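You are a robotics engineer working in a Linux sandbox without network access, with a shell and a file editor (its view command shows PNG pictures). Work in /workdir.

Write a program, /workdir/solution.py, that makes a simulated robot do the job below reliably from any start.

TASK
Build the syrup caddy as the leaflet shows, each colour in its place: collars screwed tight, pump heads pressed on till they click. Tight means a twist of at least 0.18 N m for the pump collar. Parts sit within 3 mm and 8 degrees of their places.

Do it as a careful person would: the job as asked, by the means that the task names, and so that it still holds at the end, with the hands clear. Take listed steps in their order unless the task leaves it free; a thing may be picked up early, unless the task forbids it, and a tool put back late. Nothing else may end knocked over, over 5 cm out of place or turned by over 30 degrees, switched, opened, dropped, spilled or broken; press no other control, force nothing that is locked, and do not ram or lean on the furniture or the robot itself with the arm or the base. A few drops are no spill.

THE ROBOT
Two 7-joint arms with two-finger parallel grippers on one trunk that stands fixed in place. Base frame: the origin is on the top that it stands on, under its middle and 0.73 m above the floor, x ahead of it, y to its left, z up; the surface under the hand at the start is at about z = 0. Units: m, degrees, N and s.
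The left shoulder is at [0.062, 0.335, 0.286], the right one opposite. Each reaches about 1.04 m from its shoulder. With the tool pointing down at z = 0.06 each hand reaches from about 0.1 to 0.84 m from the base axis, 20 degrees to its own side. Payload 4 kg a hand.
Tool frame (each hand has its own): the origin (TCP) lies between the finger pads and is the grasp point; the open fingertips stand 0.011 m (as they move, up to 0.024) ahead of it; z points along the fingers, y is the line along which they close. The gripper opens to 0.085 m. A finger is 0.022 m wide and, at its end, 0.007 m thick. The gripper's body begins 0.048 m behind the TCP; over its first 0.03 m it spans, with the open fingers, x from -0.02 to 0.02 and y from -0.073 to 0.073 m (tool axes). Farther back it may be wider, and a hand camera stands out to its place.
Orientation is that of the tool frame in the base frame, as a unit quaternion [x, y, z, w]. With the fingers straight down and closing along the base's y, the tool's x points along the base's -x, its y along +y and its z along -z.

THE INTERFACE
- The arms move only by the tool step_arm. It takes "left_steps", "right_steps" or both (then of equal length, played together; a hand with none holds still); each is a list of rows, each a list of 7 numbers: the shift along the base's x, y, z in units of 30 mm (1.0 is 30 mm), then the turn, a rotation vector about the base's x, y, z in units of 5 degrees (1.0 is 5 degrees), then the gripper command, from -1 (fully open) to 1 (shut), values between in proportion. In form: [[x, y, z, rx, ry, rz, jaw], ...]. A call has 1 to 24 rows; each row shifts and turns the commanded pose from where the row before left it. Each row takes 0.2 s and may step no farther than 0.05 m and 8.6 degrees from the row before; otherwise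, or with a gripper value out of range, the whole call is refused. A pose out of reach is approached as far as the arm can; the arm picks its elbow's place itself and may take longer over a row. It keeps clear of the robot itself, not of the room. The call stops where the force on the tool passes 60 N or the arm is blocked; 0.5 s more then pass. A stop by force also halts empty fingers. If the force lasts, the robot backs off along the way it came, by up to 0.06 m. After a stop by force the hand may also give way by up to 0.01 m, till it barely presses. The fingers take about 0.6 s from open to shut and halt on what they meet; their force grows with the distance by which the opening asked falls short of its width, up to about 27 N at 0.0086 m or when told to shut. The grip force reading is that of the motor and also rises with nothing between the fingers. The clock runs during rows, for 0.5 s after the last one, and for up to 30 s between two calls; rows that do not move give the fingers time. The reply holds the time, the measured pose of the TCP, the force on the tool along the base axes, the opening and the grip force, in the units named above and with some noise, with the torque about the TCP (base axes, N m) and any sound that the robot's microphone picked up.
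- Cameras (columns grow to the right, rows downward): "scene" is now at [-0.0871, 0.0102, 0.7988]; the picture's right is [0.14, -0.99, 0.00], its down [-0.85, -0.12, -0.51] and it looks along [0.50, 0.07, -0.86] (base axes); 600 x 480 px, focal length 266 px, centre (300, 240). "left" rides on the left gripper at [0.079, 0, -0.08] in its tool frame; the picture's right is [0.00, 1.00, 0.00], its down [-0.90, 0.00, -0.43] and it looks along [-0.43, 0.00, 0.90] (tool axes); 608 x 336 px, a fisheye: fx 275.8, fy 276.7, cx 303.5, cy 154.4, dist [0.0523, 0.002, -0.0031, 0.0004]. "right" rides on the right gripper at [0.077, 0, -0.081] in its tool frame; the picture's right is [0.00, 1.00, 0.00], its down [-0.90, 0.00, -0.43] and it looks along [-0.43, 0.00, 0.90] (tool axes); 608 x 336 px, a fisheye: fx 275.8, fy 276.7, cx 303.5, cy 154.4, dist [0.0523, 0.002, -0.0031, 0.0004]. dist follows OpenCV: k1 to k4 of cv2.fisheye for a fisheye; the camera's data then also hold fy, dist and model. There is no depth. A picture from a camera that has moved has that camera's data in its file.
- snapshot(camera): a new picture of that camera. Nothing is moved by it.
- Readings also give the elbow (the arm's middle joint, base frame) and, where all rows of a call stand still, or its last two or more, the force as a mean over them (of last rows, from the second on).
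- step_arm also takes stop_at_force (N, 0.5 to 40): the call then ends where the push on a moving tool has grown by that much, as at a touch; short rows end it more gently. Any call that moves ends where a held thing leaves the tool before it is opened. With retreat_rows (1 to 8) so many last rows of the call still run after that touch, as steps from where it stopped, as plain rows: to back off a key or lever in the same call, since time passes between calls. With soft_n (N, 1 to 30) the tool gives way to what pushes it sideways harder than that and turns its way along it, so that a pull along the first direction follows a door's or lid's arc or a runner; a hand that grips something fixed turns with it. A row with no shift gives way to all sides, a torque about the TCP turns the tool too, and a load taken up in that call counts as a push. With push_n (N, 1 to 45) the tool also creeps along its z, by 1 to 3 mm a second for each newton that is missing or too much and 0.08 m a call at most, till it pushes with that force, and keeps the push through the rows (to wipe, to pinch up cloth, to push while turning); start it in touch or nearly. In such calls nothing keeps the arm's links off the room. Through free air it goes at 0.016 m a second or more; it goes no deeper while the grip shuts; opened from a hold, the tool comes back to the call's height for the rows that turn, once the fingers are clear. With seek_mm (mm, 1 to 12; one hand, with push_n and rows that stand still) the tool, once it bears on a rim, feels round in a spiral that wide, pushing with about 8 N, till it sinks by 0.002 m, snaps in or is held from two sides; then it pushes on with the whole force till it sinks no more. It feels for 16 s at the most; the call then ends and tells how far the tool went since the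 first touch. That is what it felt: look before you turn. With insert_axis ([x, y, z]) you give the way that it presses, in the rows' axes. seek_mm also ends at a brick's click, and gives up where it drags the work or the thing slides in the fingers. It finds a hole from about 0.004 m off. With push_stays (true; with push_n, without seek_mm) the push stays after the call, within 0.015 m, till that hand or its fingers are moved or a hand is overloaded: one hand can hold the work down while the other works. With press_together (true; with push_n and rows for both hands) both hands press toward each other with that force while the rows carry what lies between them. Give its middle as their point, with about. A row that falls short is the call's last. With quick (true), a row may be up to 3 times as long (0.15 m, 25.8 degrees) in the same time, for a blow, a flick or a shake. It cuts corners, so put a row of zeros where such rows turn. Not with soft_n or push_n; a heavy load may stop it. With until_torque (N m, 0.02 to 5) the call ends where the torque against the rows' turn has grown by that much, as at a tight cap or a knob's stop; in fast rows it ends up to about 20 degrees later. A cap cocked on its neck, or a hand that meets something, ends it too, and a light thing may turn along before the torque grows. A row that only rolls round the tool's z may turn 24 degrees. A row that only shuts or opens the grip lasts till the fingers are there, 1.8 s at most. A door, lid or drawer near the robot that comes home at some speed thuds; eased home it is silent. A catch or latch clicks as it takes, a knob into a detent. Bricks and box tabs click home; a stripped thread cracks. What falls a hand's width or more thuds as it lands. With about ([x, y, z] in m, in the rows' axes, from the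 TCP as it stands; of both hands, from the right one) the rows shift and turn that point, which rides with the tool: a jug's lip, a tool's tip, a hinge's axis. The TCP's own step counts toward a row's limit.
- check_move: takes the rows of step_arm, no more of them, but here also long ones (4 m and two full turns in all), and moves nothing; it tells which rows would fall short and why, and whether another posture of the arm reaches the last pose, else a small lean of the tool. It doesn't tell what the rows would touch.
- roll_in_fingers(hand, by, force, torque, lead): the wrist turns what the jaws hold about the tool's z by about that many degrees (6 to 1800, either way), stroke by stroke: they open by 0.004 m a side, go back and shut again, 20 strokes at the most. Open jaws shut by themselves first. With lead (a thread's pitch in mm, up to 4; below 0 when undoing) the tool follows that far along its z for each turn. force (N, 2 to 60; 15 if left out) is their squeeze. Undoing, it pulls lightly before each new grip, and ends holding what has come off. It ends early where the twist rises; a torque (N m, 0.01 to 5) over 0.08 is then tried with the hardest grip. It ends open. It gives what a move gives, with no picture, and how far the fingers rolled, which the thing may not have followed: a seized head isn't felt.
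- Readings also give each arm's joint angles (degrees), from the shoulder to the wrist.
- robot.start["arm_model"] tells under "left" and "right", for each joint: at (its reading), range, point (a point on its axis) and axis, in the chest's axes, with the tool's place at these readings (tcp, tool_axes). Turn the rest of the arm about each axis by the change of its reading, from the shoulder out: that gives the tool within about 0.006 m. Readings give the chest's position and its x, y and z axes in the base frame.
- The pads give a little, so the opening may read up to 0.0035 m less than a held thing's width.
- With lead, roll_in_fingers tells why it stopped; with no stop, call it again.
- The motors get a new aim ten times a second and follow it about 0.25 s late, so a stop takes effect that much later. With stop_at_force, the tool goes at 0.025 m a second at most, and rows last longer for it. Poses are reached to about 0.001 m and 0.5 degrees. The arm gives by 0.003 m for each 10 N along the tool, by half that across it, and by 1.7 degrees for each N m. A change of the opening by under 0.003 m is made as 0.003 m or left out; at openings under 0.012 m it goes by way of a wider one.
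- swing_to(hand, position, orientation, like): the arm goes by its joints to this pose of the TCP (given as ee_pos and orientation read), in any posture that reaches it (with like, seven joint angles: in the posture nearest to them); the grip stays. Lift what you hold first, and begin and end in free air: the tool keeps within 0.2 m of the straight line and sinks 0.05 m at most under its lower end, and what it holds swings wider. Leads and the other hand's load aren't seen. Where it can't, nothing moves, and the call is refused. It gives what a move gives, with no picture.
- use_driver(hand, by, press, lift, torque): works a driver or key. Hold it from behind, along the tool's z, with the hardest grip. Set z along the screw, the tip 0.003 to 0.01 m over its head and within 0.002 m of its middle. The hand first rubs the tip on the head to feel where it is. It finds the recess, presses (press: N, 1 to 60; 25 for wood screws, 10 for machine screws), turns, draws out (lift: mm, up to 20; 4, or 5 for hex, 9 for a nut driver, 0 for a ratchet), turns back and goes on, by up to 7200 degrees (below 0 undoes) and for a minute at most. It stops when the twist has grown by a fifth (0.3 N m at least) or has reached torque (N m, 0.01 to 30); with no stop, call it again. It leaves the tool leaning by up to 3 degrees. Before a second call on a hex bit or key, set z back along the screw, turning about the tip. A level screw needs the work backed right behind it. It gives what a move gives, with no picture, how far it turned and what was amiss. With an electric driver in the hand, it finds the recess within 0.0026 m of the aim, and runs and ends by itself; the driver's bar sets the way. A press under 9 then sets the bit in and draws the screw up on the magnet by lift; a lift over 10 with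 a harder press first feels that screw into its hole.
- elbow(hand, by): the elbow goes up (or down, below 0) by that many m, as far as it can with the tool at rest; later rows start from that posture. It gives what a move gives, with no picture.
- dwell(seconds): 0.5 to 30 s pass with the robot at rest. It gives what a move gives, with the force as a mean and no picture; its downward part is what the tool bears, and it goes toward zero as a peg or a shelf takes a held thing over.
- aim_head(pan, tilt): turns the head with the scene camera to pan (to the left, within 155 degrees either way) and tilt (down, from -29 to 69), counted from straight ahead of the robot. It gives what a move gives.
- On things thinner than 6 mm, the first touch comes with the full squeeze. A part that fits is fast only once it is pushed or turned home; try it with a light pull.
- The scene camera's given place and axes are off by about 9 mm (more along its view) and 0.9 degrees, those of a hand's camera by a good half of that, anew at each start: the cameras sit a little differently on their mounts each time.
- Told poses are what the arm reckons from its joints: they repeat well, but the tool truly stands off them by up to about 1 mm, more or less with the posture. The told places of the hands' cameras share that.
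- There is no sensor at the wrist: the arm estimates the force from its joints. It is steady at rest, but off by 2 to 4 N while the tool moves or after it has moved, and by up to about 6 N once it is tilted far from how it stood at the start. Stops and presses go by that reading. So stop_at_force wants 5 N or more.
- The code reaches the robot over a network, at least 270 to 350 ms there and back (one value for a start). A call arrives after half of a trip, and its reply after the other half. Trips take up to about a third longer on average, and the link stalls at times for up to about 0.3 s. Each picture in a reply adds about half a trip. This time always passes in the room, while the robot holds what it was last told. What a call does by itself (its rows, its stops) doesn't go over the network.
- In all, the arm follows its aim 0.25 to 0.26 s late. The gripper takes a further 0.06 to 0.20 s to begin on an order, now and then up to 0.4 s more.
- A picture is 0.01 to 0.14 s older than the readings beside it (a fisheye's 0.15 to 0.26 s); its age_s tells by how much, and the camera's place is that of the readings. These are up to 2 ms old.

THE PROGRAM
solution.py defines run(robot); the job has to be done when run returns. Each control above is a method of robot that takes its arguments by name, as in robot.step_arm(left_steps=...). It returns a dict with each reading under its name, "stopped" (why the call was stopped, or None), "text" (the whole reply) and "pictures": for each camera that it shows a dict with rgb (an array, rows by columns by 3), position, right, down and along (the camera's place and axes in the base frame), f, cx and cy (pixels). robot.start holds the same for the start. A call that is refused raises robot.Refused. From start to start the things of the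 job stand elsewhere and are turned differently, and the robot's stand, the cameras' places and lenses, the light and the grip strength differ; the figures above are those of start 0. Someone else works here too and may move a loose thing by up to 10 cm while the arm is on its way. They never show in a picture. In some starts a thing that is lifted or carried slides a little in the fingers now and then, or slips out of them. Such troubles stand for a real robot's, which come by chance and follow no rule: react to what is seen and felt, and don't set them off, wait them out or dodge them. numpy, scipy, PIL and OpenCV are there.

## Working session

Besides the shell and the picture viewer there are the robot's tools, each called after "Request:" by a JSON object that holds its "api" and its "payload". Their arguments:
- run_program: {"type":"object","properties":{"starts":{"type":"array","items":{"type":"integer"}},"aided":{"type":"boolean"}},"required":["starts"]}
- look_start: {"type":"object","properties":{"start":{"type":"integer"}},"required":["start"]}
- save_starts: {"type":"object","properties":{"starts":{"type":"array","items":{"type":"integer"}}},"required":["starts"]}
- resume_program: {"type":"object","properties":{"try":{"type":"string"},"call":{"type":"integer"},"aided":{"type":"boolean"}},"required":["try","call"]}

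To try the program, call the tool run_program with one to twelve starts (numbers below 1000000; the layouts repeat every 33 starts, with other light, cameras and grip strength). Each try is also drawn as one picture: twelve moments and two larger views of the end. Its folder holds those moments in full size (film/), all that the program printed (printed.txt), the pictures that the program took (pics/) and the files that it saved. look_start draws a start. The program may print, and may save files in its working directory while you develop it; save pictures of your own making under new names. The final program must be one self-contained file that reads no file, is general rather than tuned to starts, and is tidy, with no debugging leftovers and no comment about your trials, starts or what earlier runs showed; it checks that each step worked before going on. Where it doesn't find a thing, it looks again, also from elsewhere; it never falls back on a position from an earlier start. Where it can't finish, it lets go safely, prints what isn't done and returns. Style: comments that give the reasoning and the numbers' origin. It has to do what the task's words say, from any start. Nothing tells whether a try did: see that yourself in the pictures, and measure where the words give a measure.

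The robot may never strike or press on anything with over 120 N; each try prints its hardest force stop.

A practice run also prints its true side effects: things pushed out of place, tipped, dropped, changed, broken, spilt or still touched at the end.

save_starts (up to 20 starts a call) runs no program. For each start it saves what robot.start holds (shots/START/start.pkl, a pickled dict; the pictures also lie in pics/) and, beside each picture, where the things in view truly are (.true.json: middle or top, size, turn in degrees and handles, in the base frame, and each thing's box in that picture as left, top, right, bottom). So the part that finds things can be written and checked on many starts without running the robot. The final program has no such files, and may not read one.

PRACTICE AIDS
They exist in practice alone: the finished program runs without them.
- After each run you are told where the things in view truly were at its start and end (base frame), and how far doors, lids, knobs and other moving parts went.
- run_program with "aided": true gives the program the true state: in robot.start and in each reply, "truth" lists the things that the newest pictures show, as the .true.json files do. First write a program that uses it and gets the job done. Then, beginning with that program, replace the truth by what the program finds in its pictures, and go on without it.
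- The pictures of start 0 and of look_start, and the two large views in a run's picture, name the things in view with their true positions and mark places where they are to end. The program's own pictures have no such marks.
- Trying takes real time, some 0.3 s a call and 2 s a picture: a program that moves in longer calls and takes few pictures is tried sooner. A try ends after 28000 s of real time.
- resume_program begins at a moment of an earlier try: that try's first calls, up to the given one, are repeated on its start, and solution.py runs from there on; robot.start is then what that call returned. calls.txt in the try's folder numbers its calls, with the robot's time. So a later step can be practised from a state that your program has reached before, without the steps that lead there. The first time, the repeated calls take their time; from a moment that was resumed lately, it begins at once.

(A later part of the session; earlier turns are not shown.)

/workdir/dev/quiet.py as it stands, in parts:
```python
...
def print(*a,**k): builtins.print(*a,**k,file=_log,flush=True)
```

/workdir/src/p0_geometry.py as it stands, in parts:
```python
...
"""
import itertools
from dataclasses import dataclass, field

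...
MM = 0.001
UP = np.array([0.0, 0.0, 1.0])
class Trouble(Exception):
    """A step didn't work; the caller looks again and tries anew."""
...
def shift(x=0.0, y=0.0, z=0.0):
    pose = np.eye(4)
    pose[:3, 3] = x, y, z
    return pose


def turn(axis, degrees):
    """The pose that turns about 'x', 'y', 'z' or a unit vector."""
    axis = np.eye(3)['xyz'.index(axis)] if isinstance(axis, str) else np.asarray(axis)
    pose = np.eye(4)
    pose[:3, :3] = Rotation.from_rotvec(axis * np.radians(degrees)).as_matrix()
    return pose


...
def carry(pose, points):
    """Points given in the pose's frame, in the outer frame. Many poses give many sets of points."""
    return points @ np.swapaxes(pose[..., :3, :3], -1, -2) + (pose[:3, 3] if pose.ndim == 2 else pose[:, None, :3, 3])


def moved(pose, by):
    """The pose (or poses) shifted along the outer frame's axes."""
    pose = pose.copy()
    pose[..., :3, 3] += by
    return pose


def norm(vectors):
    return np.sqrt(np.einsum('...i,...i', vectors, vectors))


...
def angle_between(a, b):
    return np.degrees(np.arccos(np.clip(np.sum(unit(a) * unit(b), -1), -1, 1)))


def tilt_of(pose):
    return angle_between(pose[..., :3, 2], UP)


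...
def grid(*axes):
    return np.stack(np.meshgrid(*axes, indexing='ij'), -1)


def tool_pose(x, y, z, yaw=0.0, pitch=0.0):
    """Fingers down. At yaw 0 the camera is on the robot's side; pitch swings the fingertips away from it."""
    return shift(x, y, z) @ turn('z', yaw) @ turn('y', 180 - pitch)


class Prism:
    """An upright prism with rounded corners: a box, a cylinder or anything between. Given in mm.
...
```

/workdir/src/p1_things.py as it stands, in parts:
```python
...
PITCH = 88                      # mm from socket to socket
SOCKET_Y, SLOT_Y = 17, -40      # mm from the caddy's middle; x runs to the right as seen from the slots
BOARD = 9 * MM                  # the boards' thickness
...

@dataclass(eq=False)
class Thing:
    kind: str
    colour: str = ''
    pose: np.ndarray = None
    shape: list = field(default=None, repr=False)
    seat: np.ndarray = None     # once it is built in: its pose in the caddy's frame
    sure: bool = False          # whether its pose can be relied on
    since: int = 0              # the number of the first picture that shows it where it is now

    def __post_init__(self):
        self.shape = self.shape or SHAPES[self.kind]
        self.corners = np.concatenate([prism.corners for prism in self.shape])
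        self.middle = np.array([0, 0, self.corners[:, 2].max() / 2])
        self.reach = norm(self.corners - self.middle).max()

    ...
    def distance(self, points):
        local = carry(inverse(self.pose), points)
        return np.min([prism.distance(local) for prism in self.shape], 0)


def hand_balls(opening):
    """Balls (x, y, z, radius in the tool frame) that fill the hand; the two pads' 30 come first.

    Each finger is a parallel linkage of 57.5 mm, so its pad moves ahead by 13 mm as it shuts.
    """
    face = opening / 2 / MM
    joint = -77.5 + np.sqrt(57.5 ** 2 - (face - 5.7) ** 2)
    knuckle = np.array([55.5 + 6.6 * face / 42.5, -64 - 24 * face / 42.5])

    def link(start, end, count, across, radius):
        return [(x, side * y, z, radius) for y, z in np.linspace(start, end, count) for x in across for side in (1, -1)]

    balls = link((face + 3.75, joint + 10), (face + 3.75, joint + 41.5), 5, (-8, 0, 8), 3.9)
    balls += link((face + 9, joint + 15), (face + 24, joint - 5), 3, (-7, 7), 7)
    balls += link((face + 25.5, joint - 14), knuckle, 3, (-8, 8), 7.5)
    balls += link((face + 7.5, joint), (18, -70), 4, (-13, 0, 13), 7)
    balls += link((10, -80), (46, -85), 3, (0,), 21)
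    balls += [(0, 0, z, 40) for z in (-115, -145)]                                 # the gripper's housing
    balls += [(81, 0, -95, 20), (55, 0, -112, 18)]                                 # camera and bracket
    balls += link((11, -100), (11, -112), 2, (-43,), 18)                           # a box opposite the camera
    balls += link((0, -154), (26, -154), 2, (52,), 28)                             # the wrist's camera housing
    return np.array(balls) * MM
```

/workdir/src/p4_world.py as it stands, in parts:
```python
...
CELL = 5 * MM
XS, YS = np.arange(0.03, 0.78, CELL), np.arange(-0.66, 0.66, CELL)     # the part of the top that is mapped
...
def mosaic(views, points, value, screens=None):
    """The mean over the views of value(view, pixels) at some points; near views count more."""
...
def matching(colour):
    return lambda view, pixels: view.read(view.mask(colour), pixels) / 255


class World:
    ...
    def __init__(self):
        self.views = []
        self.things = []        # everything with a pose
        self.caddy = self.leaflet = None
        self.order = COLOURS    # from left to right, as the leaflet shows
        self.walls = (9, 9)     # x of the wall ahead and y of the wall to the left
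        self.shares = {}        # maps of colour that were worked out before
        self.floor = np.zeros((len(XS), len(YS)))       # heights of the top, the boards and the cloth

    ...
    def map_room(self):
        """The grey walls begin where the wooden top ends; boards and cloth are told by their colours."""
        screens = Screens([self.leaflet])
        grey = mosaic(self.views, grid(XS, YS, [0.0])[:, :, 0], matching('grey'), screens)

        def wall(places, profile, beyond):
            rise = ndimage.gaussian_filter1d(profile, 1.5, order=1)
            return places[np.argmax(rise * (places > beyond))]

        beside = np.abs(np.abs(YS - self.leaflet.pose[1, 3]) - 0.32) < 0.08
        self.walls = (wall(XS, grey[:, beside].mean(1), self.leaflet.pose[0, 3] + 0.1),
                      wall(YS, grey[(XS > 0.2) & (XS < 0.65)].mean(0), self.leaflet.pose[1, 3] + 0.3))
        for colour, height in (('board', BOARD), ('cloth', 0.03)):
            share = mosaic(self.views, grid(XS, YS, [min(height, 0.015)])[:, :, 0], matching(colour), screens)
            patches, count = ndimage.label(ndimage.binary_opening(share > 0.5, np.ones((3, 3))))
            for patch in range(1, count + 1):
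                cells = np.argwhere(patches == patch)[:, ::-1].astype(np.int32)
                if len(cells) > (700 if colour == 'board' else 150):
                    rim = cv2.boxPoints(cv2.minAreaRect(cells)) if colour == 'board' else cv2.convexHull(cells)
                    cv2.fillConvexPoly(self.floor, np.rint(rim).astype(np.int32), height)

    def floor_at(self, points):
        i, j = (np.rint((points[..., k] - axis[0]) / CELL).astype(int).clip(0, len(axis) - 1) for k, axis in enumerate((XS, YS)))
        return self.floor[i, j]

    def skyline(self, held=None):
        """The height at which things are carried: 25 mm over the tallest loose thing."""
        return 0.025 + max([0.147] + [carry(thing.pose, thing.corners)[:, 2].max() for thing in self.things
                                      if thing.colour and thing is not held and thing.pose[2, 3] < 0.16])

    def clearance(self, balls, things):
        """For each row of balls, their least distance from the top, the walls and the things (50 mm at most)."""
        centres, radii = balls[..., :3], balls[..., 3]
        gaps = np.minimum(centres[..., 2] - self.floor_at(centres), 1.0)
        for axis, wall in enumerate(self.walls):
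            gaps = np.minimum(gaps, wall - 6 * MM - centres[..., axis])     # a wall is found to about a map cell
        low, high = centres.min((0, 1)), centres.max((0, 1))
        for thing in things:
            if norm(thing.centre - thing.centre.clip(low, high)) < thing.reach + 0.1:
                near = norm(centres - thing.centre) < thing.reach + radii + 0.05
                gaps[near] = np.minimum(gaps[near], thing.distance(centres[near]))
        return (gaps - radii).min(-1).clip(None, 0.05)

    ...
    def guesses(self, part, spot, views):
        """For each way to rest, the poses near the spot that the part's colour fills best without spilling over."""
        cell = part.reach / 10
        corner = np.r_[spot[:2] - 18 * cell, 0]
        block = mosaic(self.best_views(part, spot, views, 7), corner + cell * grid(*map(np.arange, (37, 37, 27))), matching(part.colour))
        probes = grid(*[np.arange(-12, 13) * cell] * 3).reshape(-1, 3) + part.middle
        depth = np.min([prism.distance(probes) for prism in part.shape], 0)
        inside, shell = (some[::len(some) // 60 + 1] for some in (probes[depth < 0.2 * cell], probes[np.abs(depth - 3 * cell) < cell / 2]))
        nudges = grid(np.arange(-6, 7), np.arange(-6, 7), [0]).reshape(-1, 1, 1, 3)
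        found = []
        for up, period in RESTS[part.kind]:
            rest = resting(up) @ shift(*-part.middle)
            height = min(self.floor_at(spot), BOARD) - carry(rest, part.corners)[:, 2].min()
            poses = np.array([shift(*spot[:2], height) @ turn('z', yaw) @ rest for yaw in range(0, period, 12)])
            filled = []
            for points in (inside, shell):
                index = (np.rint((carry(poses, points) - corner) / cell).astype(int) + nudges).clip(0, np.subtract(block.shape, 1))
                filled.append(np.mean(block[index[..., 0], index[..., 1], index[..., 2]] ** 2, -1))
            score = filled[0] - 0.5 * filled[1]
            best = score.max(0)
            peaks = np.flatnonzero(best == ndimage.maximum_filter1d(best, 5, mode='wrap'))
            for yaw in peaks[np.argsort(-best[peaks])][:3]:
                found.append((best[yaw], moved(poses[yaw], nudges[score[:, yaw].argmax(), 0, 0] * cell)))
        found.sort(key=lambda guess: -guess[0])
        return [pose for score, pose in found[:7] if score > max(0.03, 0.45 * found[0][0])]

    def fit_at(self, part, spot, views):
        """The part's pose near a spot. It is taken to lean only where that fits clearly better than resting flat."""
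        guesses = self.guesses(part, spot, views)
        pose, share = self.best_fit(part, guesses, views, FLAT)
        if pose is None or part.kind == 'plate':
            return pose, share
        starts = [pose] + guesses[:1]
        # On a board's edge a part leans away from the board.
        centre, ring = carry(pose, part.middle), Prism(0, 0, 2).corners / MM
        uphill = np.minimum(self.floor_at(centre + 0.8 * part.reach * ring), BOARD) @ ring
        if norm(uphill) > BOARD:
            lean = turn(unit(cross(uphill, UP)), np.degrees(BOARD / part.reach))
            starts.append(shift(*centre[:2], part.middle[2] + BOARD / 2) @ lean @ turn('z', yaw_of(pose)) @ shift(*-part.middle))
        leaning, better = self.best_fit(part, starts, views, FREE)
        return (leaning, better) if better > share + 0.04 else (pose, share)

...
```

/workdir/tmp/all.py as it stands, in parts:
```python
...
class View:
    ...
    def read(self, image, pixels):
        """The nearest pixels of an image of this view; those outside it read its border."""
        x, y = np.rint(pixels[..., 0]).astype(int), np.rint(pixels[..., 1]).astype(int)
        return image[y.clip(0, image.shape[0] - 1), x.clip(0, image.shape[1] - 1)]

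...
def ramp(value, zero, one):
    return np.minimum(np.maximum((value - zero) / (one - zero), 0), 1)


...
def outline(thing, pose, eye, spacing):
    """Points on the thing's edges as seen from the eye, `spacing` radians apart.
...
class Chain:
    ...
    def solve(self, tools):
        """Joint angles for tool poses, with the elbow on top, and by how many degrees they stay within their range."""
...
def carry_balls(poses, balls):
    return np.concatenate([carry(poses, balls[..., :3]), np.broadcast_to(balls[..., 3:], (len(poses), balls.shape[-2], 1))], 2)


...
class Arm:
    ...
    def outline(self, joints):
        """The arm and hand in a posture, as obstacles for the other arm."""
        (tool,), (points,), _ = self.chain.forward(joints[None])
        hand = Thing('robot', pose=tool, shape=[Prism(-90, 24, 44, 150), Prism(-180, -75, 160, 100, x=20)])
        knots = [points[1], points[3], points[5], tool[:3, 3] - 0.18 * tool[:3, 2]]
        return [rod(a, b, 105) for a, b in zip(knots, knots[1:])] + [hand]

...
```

```bash
cd /workdir; cat > src/p6_plan.py <<'E'


# ---------------------------------------------------------------------------------- choosing grasps

BACK = 0.05     # the hand comes in and leaves along its fingers over this distance
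GAP = 0.014     # it opens this much wider than the part

SYMMETRY = {'bottle': 4, 'pump': 24, 'collar': 24, 'head': 1, 'plate': 2}   # round parts are tried every 15 degrees
STEEPEST = {'bottle': 32, 'pump': 90, 'collar': 47, 'head': 20, 'plate': 90}  # most lean of the hand that builds it in

# Where the pads can hold each kind: height on its axis (mm), width there (mm), turns about the axis, leans away
# from the axis, how far the fingertips reach past that place (mm), and a cost for being less firm.
GRIPS = {
    'bottle': [(74, 54, range(0, 360, 90), (0, 15, 30, 45), 10, 0.0), (56, 54, range(0, 360, 90), (40, 50, 60, 90), 12, 0.2),
               (97, 27, range(0, 360, 30), (0, 20, 30), 6, 1.0)],
    'pump': [(114, 12, range(0, 360, 15), (0, 15, 30), 9, 0.0), (116, 12, range(0, 360, 15), (45, 60, 75), 5, 0.2)],
    'collar': [(12, 36, range(0, 360, 15), (0, 15, 30), 7, 0.0), (12, 36, range(0, 360, 15), (0, 20, 35, 45, 60, 180), 1, 0.6)],
    'head': [(16, 27.5, range(0, 360, 15), (0, 15, 30), 9, 0.0), (16, 27.5, range(0, 360, 15), (0, 20, 35, 50), 2, 0.8),
             (6, 22, range(0, 360, 15), (180, 160), 4, 0.3), (0, 22, range(0, 360, 15), (90, 105), 6, 0.5)],
    'plate': [(26, 46, (90, 270), (0, 20, 25, 30, 35, 42, 50, 60), 8, 0.0), (28, 4, (0, 180), (0, 30), 10, 0.5)],
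}


@dataclass(eq=False)
class Grasp:
    pose: np.ndarray    # of the tool, in the part's frame
    width: float
    cost: float = 0.0
    style: tuple = ()   # grasps of one style are alike but for the part's symmetry


@functools.cache
def grasps_of(kind):
    """All grasps in which nothing but the pads touches the part."""
    part, grasps = Thing(kind, pose=shift()), []
    for row, (height, width, turns, leans, bite, cost) in enumerate(GRIPS[kind]):
        shut, opened = hand_balls(width * MM), hand_balls(width * MM + GAP)
        fingertip = shut[:30, 2].max() + 3 * MM
        for yaw, lean in itertools.product(turns, {way * lean % 360 for lean in leans for way in (1, -1)}):
            pose = tool_pose(0, 0, height * MM, yaw, lean) @ shift(z=bite * MM - fingertip)
            gaps = [part.distance(carry(pose, balls[:, :3])) - balls[:, 3] for balls in (shut, opened)]
            if gaps[0][:30].min() > -MM and gaps[0][30:].min() > 0 and gaps[1].min() > 3 * MM:
                grasps.append(Grasp(pose, width * MM, cost, (row, lean, yaw % (360 // SYMMETRY[kind]))))
    return grasps


def spins(pose, count):
    return np.array([pose @ turn('z', 360 * k / count) for k in range(count)])


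def ball_gap(a, b):
    return (norm(a[:, None, :3] - b[None, :, :3]) - a[:, None, 3] - b[None, :, 3]).min()


class Planner:
    """Rates the ways to take a part and to get rid of it again. Costs are about 1 for each thing that is awkward."""

    def __init__(self, world, arms):
        self.world, self.arms = world, arms
        self.failed = []    # tool poses at which something went wrong

    def rate(self, arm, part, tools, widths):
        """The cost of coming to each tool pose with the part between the fingers; infinite where it can't be done."""
        joints, room = arm.chain.solve(tools)
        tilt = 180 - tilt_of(tools)
        costs = np.full(len(tools), np.inf)
        obstacles = [thing for thing in self.world.things if thing is not part]
        obstacles += arm.other.outline(arm.chain.signs * arm.other.chain.signs * 0 + arm.other.chain.solve(arm.other.park[None])[0][0])
        for width in set(widths):
            rows = np.flatnonzero((widths == width) & (room > 5) & (tilt < 80))
            gaps = np.full(len(tools), 0.05)
            shut, opened = hand_balls(width), hand_balls(width + GAP)
            below = (part.corners[:, 2].max() if part.kind in ('bottle', 'pump') else 0.03)
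            stops = [(0, 0, shut), (0, 0, opened), (0.4, 0, opened), (1, 0, opened), (1, 0.4, opened), (1, 1, opened),
                     (0, 0.15, shut), (0, 0.4, shut), (0, 1, shut)]
            for back, up, balls in stops:
                if not len(rows):
                    break
                poses = tools[rows] @ shift(z=-back * BACK)
                lift = (self.world.skyline(part) + (0.02 if back else below - 0.01) - poses[:, 2, 3]).clip(0)
                poses = moved(poses, np.outer(up * lift, UP))
                there, spare = arm.chain.solve(poses)
                room[rows] = np.where(np.abs(there - joints[rows]).max(1) < 0.9, np.minimum(room[rows], spare), -90)
                everything = np.concatenate([carry_balls(poses, balls), arm.chain.balls(there)[1]], 1)
                gaps[rows] = np.minimum(gaps[rows], self.world.clearance(everything, obstacles))
                rows = rows[(gaps[rows] > 3 * MM) & (room[rows] > 5)]
            costs[rows] = ((tilt / 35) ** 2 + 1.5 * ramp(gaps, 9 * MM, 3 * MM) ** 2 + 0.3 * ramp(gaps, 0.03, 0.0)
                           + ramp(room, 25, 5) ** 2 + 0.1 * np.abs(joints - arm.joints).max(1))[rows]
        for pose in self.failed:
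            costs += 1.5 * (norm(tools[:, :3, 3] - pose[:3, 3]) < 0.02) * (np.abs(tools - pose).max((1, 2)) < 0.4)
        return costs

    def picks(self, arm, part, pose):
        """For each style, the best grasp of the part at that pose, with its cost."""
        grasps, best = grasps_of(part.kind), {}
        costs = self.rate(arm, part, pose @ np.array([grasp.pose for grasp in grasps]), np.array([grasp.width for grasp in grasps]))
        for cost, grasp in sorted(zip(costs, grasps), key=lambda rated: rated[0]):
            if np.isfinite(cost):
                best.setdefault(grasp.style, (cost + grasp.cost, grasp))
        return list(best.values())

    def places(self, arm, part, grasps, poses):
        """For each grasp, the cost of the best of these poses for the part, and that pose."""
        tools = poses[None] @ np.array([grasp.pose for grasp in grasps]).reshape(-1, 1, 4, 4)
        widths = np.repeat([grasp.width for grasp in grasps], len(poses))
        costs = self.rate(arm, part, tools.reshape(-1, 4, 4), widths).reshape(len(grasps), len(poses))
        return [(row.min(), poses[row.argmin()]) for row in costs]

    def direct(self, arm, part, grasps):
        """For each grasp, the cost of building the part in with it and the pose that the part then takes."""
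        goals = spins(self.world.caddy.pose @ part.seat, SYMMETRY[part.kind])
        return [(cost if 180 - tilt_of(grasp.pose) <= STEEPEST[part.kind] else np.inf, pose)
                for grasp, (cost, pose) in zip(grasps, self.places(arm, part, grasps, goals))]

    def onward(self, part, pose):
        """The least cost of taking the part from a pose straight to its place."""
        costs = [np.inf]
        for arm in self.arms:
            picks = self.picks(arm, part, pose)
            if picks:
                ends = self.direct(arm, part, [grasp for _, grasp in picks])
                costs += [first + second for (first, _), (second, _) in zip(picks, ends)]
        return min(costs)

    def stages(self, part):
        """Where the part can wait upright for a new grasp: in an empty holder, or on a free spot in the middle."""
        world = self.world
        others = [thing for thing in world.things if thing is not part]
        if part.kind in HOLDERS:
            holders = [thing.pose for thing in others if thing.kind == HOLDERS[part.kind]]
            if part.kind == 'plate':
                holders += [world.caddy.pose @ seat_of('plate', place) for place in range(3)]
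            taken = [thing.pose for thing in world.things if thing.kind == part.kind and thing.sure and thing not in (arm.held for arm in self.arms)]
            return [spins(pose, SYMMETRY[part.kind]) for pose in holders if all(norm((pose - other)[:3, 3]) > 0.02 for other in taken)]
        spots = grid(np.arange(0.15, 0.5, 0.02), np.arange(-0.3, 0.31, 0.02), [0.0]).reshape(-1, 3)
        floor = world.floor_at(spots[:, None] + Prism(0, 0, 100).corners)
        space = np.min([thing.distance(spots + 0.02 * UP) for thing in others], 0)
        worth = np.where((np.ptp(floor, axis=1) == 0) & (space > 0.05), space.clip(None, 0.08) * 3 - norm(spots - (0.25, 0, 0)), -9)
        chosen = []
        while len(chosen) < 4 and worth.max() > -9:
            best = worth.argmax()
            chosen.append(spins(shift(*spots[best, :2], floor[best, 0]), 12))
            worth[norm(spots - spots[best]) < 0.07] = -9
        return chosen

    def staged(self, arm, part, grasps, known):
        """For each grasp, the cost of getting the part to its place by way of a stage, and its pose on that stage."""
        best = [(np.inf, None)] * len(grasps)
        for number, poses in enumerate(self.stages(part)):
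            ends = self.places(arm, part, grasps, poses)
            if min(cost for cost, _ in ends) < np.inf:
                if number not in known:
                    known[number] = self.onward(part, poses[0])
                best = [min(old, (cost + known[number] + 1.5 + 0.2 * number, pose), key=lambda end: end[0]) for old, (cost, pose) in zip(best, ends)]
        return best

    def handed(self, arm, part, grasps):
        """For each grasp, the cost of passing the part to the other hand, and the grasp that it can take it with."""
        takes = [grasp for grasp in grasps_of(part.kind) if 180 - tilt_of(grasp.pose) <= STEEPEST[part.kind]]
        styles = {grasp.style: grasp for grasp in takes}
        ends = dict(zip(styles, (cost for cost, _ in self.direct(arm.other, part, list(styles.values())))))
        takes.sort(key=lambda take: take.cost + min(ends[take.style], 4))

        def sweep(grasp):
            """The fingers as they shut, and as they come in open."""
            shut, opened = (hand_balls(width)[:FINGER_BALLS] for width in (grasp.width, grasp.width + GAP))
            poses = np.array([grasp.pose @ shift(z=-back) for back in (0, 0.01, 0.025)])
            return carry_balls(grasp.pose[None], shut)[0], carry_balls(poses, opened).reshape(-1, 4)

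        found = []
        for give in grasps:
            holding, leaving = sweep(give)
            best = (np.inf, None)
            for take in takes:
                cost = 4 + take.cost + min(ends[take.style], 4)
                if cost >= best[0]:
                    break
                if angle_between(give.pose[:3, 2], take.pose[:3, 2]) > 85:
                    taking, coming = sweep(take)
                    gap = min(ball_gap(holding, np.r_[taking, coming]), ball_gap(taking, leaving))
                    if gap > MM:
                        best = min(best, (cost + ramp(gap, 4 * MM, MM), take), key=lambda end: end[0])
            found.append(best)
        return found

    def best(self, part, choices):
        """From (arm, cost so far, grasp) choices, the cheapest (arm, grasp, way on, its target); plain ways come first."""
        known, plans = {}, []
        ways = (('build', self.direct, 3.5), ('stage', functools.partial(self.staged, known=known), 12), ('pass', self.handed, 0))
        for way, ends_of, good_enough in ways:
            for arm in self.arms:
                own = sorted(((cost, grasp) for who, cost, grasp in choices if who is arm), key=lambda rated: rated[0])
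                own = own if way == 'build' else own[:16]
                if own:
                    ends = ends_of(arm, part, [grasp for _, grasp in own])
                    plans += [(first + second, arm, grasp, way, target) for (first, grasp), (second, target) in zip(own, ends)]
            plan = min(plans, key=lambda plan: plan[0], default=(np.inf,))
            if plan[0] < good_enough:
                break
        if not np.isfinite(plan[0]):
            raise Trouble(f'no way was found to get the {part} to its place')
        return plan[1:]

    def to_pick(self, part):
        return self.best(part, [(arm, *rated) for arm in self.arms for rated in self.picks(arm, part, part.pose)])

    def to_go_on(self, arm):
        return self.best(arm.held, [(arm, 0.0, Grasp(arm.grasp, arm.width))])[2:]

    def meeting(self, giver, take):
        """A pose for the part in the air at which both arms are at ease and far from each other."""
        poses = np.tile(shift(0.36, 0, 0.36), (3000, 1, 1))
        poses[:, :3, :3] = Rotation.random(len(poses), random_state=0).as_matrix()
        ease, postures = 0, []
        for arm, grasp in ((giver, giver.grasp), (giver.other, take.pose)):
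            (joints, room), (_, spare) = (arm.chain.solve(poses @ grasp @ shift(z=-back)) for back in (0, 1.5 * BACK))
            ease = ease + np.where(np.minimum(room, spare) > 8, np.minimum(room, spare).clip(None, 30) / 30 - arm.side * (poses @ grasp)[:, 1, 2], -99)
            postures.append(joints)
        for k in np.argsort(-ease)[:20]:
            balls = [arm.chain.balls(joints[k:k + 1])[1] for arm, joints in zip((giver, giver.other), postures)]
            if ease[k] > -50 and ball_gap(balls[0][0], balls[1][0]) > 0.05 and self.world.clearance(np.concatenate(balls, 1), self.world.things)[0] > 0.03:
                return poses[k]
        raise Trouble('the hands have no place to meet')
E
python3 - <<'E'
s=open('/workdir/src/p6_plan.py').read()
s=s.replace("arm.other.outline(arm.chain.signs * arm.other.chain.signs * 0 + arm.other.chain.solve(arm.other.park[None])[0][0])","arm.other.outline(arm.other.chain.solve(arm.other.park[None])[0][0])")
open('/workdir/src/p6_plan.py','w').write(s)
s=open('/workdir/src/p0_geometry.py').read()
s=s.replace("import itertools\n","import functools\nimport itertools\n")
open('/workdir/src/p0_geometry.py','w').write(s)
s=open('/workdir/src/p1_things.py').read()
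s=s.replace('''

@dataclass(eq=False)
class Thing''','''
HOLDERS = {'pump': 'tube', 'plate': 'stand'}    # what these parts stand in at the start

# Each part's foot in the finished caddy, in mm over the top. A collar first rests 9 mm higher, on its thread.
SEATS = {'bottle': 13, 'pump': 23, 'collar': 106, 'head': 151, 'plate': 13}


def seat_of(kind, place):
    """A part's pose in the caddy's frame at the left (0), middle or right place. Spouts point over the slots."""
    spot = shift((place - 1) * PITCH * MM, (SLOT_Y if kind == 'plate' else SOCKET_Y) * MM, SEATS[kind] * MM)
    return spot @ turn('z', -90 if kind == 'head' else 0)


@dataclass(eq=False)
class Thing''')
s=s.replace('''def hand_balls(opening):
    """Balls (x, y, z, radius in the tool frame) that fill the hand; the two pads' 30 come first.
''','''PAD_BALLS, FINGER_BALLS = 30, 78    # so many of the hand's balls, counted from the first, are its pads and its fingers


def hand_balls(opening):
    """Balls (x, y, z, radius in the tool frame) that fill the hand.
''')
s=s.replace("    seat: np.ndarray = None     # once it is built in: its pose in the caddy's frame\n","    seat: np.ndarray = None     # its place, as a pose in the caddy's frame\n    built: bool = False\n")
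open('/workdir/src/p1_things.py','w').write(s)
s=open('/workdir/src/p6_plan.py').read().replace("[:30","[:PAD_BALLS").replace("[30:]","[PAD_BALLS:]"); open('/workdir/src/p6_plan.py','w').write(s)
s=open('/workdir/src/p4_world.py').read()
s=s.replace("        gaps = np.minimum(centres[..., 2] - self.floor_at(centres), 1.0)\n","        gaps = centres[..., 2] - self.floor_at(centres, self.bumps) + 2 * MM      # heights are known best\n")
s=s.replace('''    def floor_at(self, points):
''','''    def floor_at(self, points, heights=None):
''').replace("        return self.floor[i, j]","        return (self.floor if heights is None else heights)[i, j]")
a=s.index("        for colour, height in (('board'"); b=s.index("    def floor_at")
s=s[:a]+'''        boards, cloth = (mosaic(self.views, grid(XS, YS, [BOARD])[:, :, 0], matching(colour), screens) > 0.5 for colour in ('board', 'cloth'))
        patches, count = ndimage.label(ndimage.binary_opening(boards, np.ones((3, 3))))
        for patch in range(1, count + 1):
            cells = np.argwhere(patches == patch)[:, ::-1].astype(np.int32)
            if len(cells) > 700:    # a third of a board
                cv2.fillConvexPoly(self.floor, np.rint(cv2.boxPoints(cv2.minAreaRect(cells))).astype(np.int32), BOARD)
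        # The crumpled cloth rises from its rim to about 30 mm.
        cloth = ndimage.binary_fill_holes(ndimage.binary_closing(ndimage.binary_opening(cloth, np.ones((2, 2))), iterations=2))
        self.bumps = ndimage.grey_dilation(np.maximum(self.floor, (ndimage.distance_transform_edt(cloth) * CELL).clip(0, 0.03)), 3)

'''+s[b:]
s=s.replace("        self.floor = np.zeros((len(XS), len(YS)))       # heights of the top, the boards and the cloth","        self.floor = np.zeros((len(XS), len(YS)))       # heights of the top and the boards\n        self.bumps = self.floor                         # the same with the cloth and a cell's margin")
s=s.replace("min(self.floor_at(spot), BOARD)","self.floor_at(spot)").replace("np.minimum(self.floor_at(centre + 0.8 * part.reach * ring), BOARD)","self.floor_at(centre + 0.8 * part.reach * ring)")
open('/workdir/src/p4_world.py','w').write(s)
E
cat > tmp/s10.py <<'E'
# planner on true poses (upright) / fitted poses
import sys; sys.path.insert(0,'/workdir/dev')
from off import *
for k in GRIPS: g=grasps_of(k); print(k,len(g),len({x.style for x in g}),sorted({x.style[:2] for x in g}))
E
python3 tmp/s10.py
```

```text
bottle 80 20 [(0, 0), (0, 15), (0, 30), (0, 45), (0, 315), (0, 330), (0, 345), (1, 40), (1, 50), (1, 60), (1, 90), (1, 270), (1, 300), (1, 310), (1, 320), (2, 0), (2, 20), (2, 340)]
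pump 264 11 [(0, 0), (0, 15), (0, 30), (0, 330), (0, 345), (1, 45), (1, 60), (1, 75), (1, 285), (1, 300), (1, 315)]
collar 360 15 [(0, 0), (0, 15), (0, 30), (0, 330), (0, 345), (1, 0), (1, 20), (1, 35), (1, 45), (1, 60), (1, 180), (1, 300), (1, 315), (1, 325), (1, 340)]
head 272 272 [(0, 0), (0, 15), (0, 30), (0, 330), (0, 345), (1, 0), (1, 20), (1, 35), (1, 50), (1, 310), (1, 325), (1, 340), (2, 160), (2, 180), (2, 200), (3, 90), (3, 105), (3, 255), (3, 270)]
plate 36 18 [(0, 0), (0, 20), (0, 25), (0, 30), (0, 35), (0, 42), (0, 50), (0, 60), (0, 300), (0, 310), (0, 318), (0, 325), (0, 330), (0, 335), (0, 340), (1, 0), (1, 30), (1, 330)]
```

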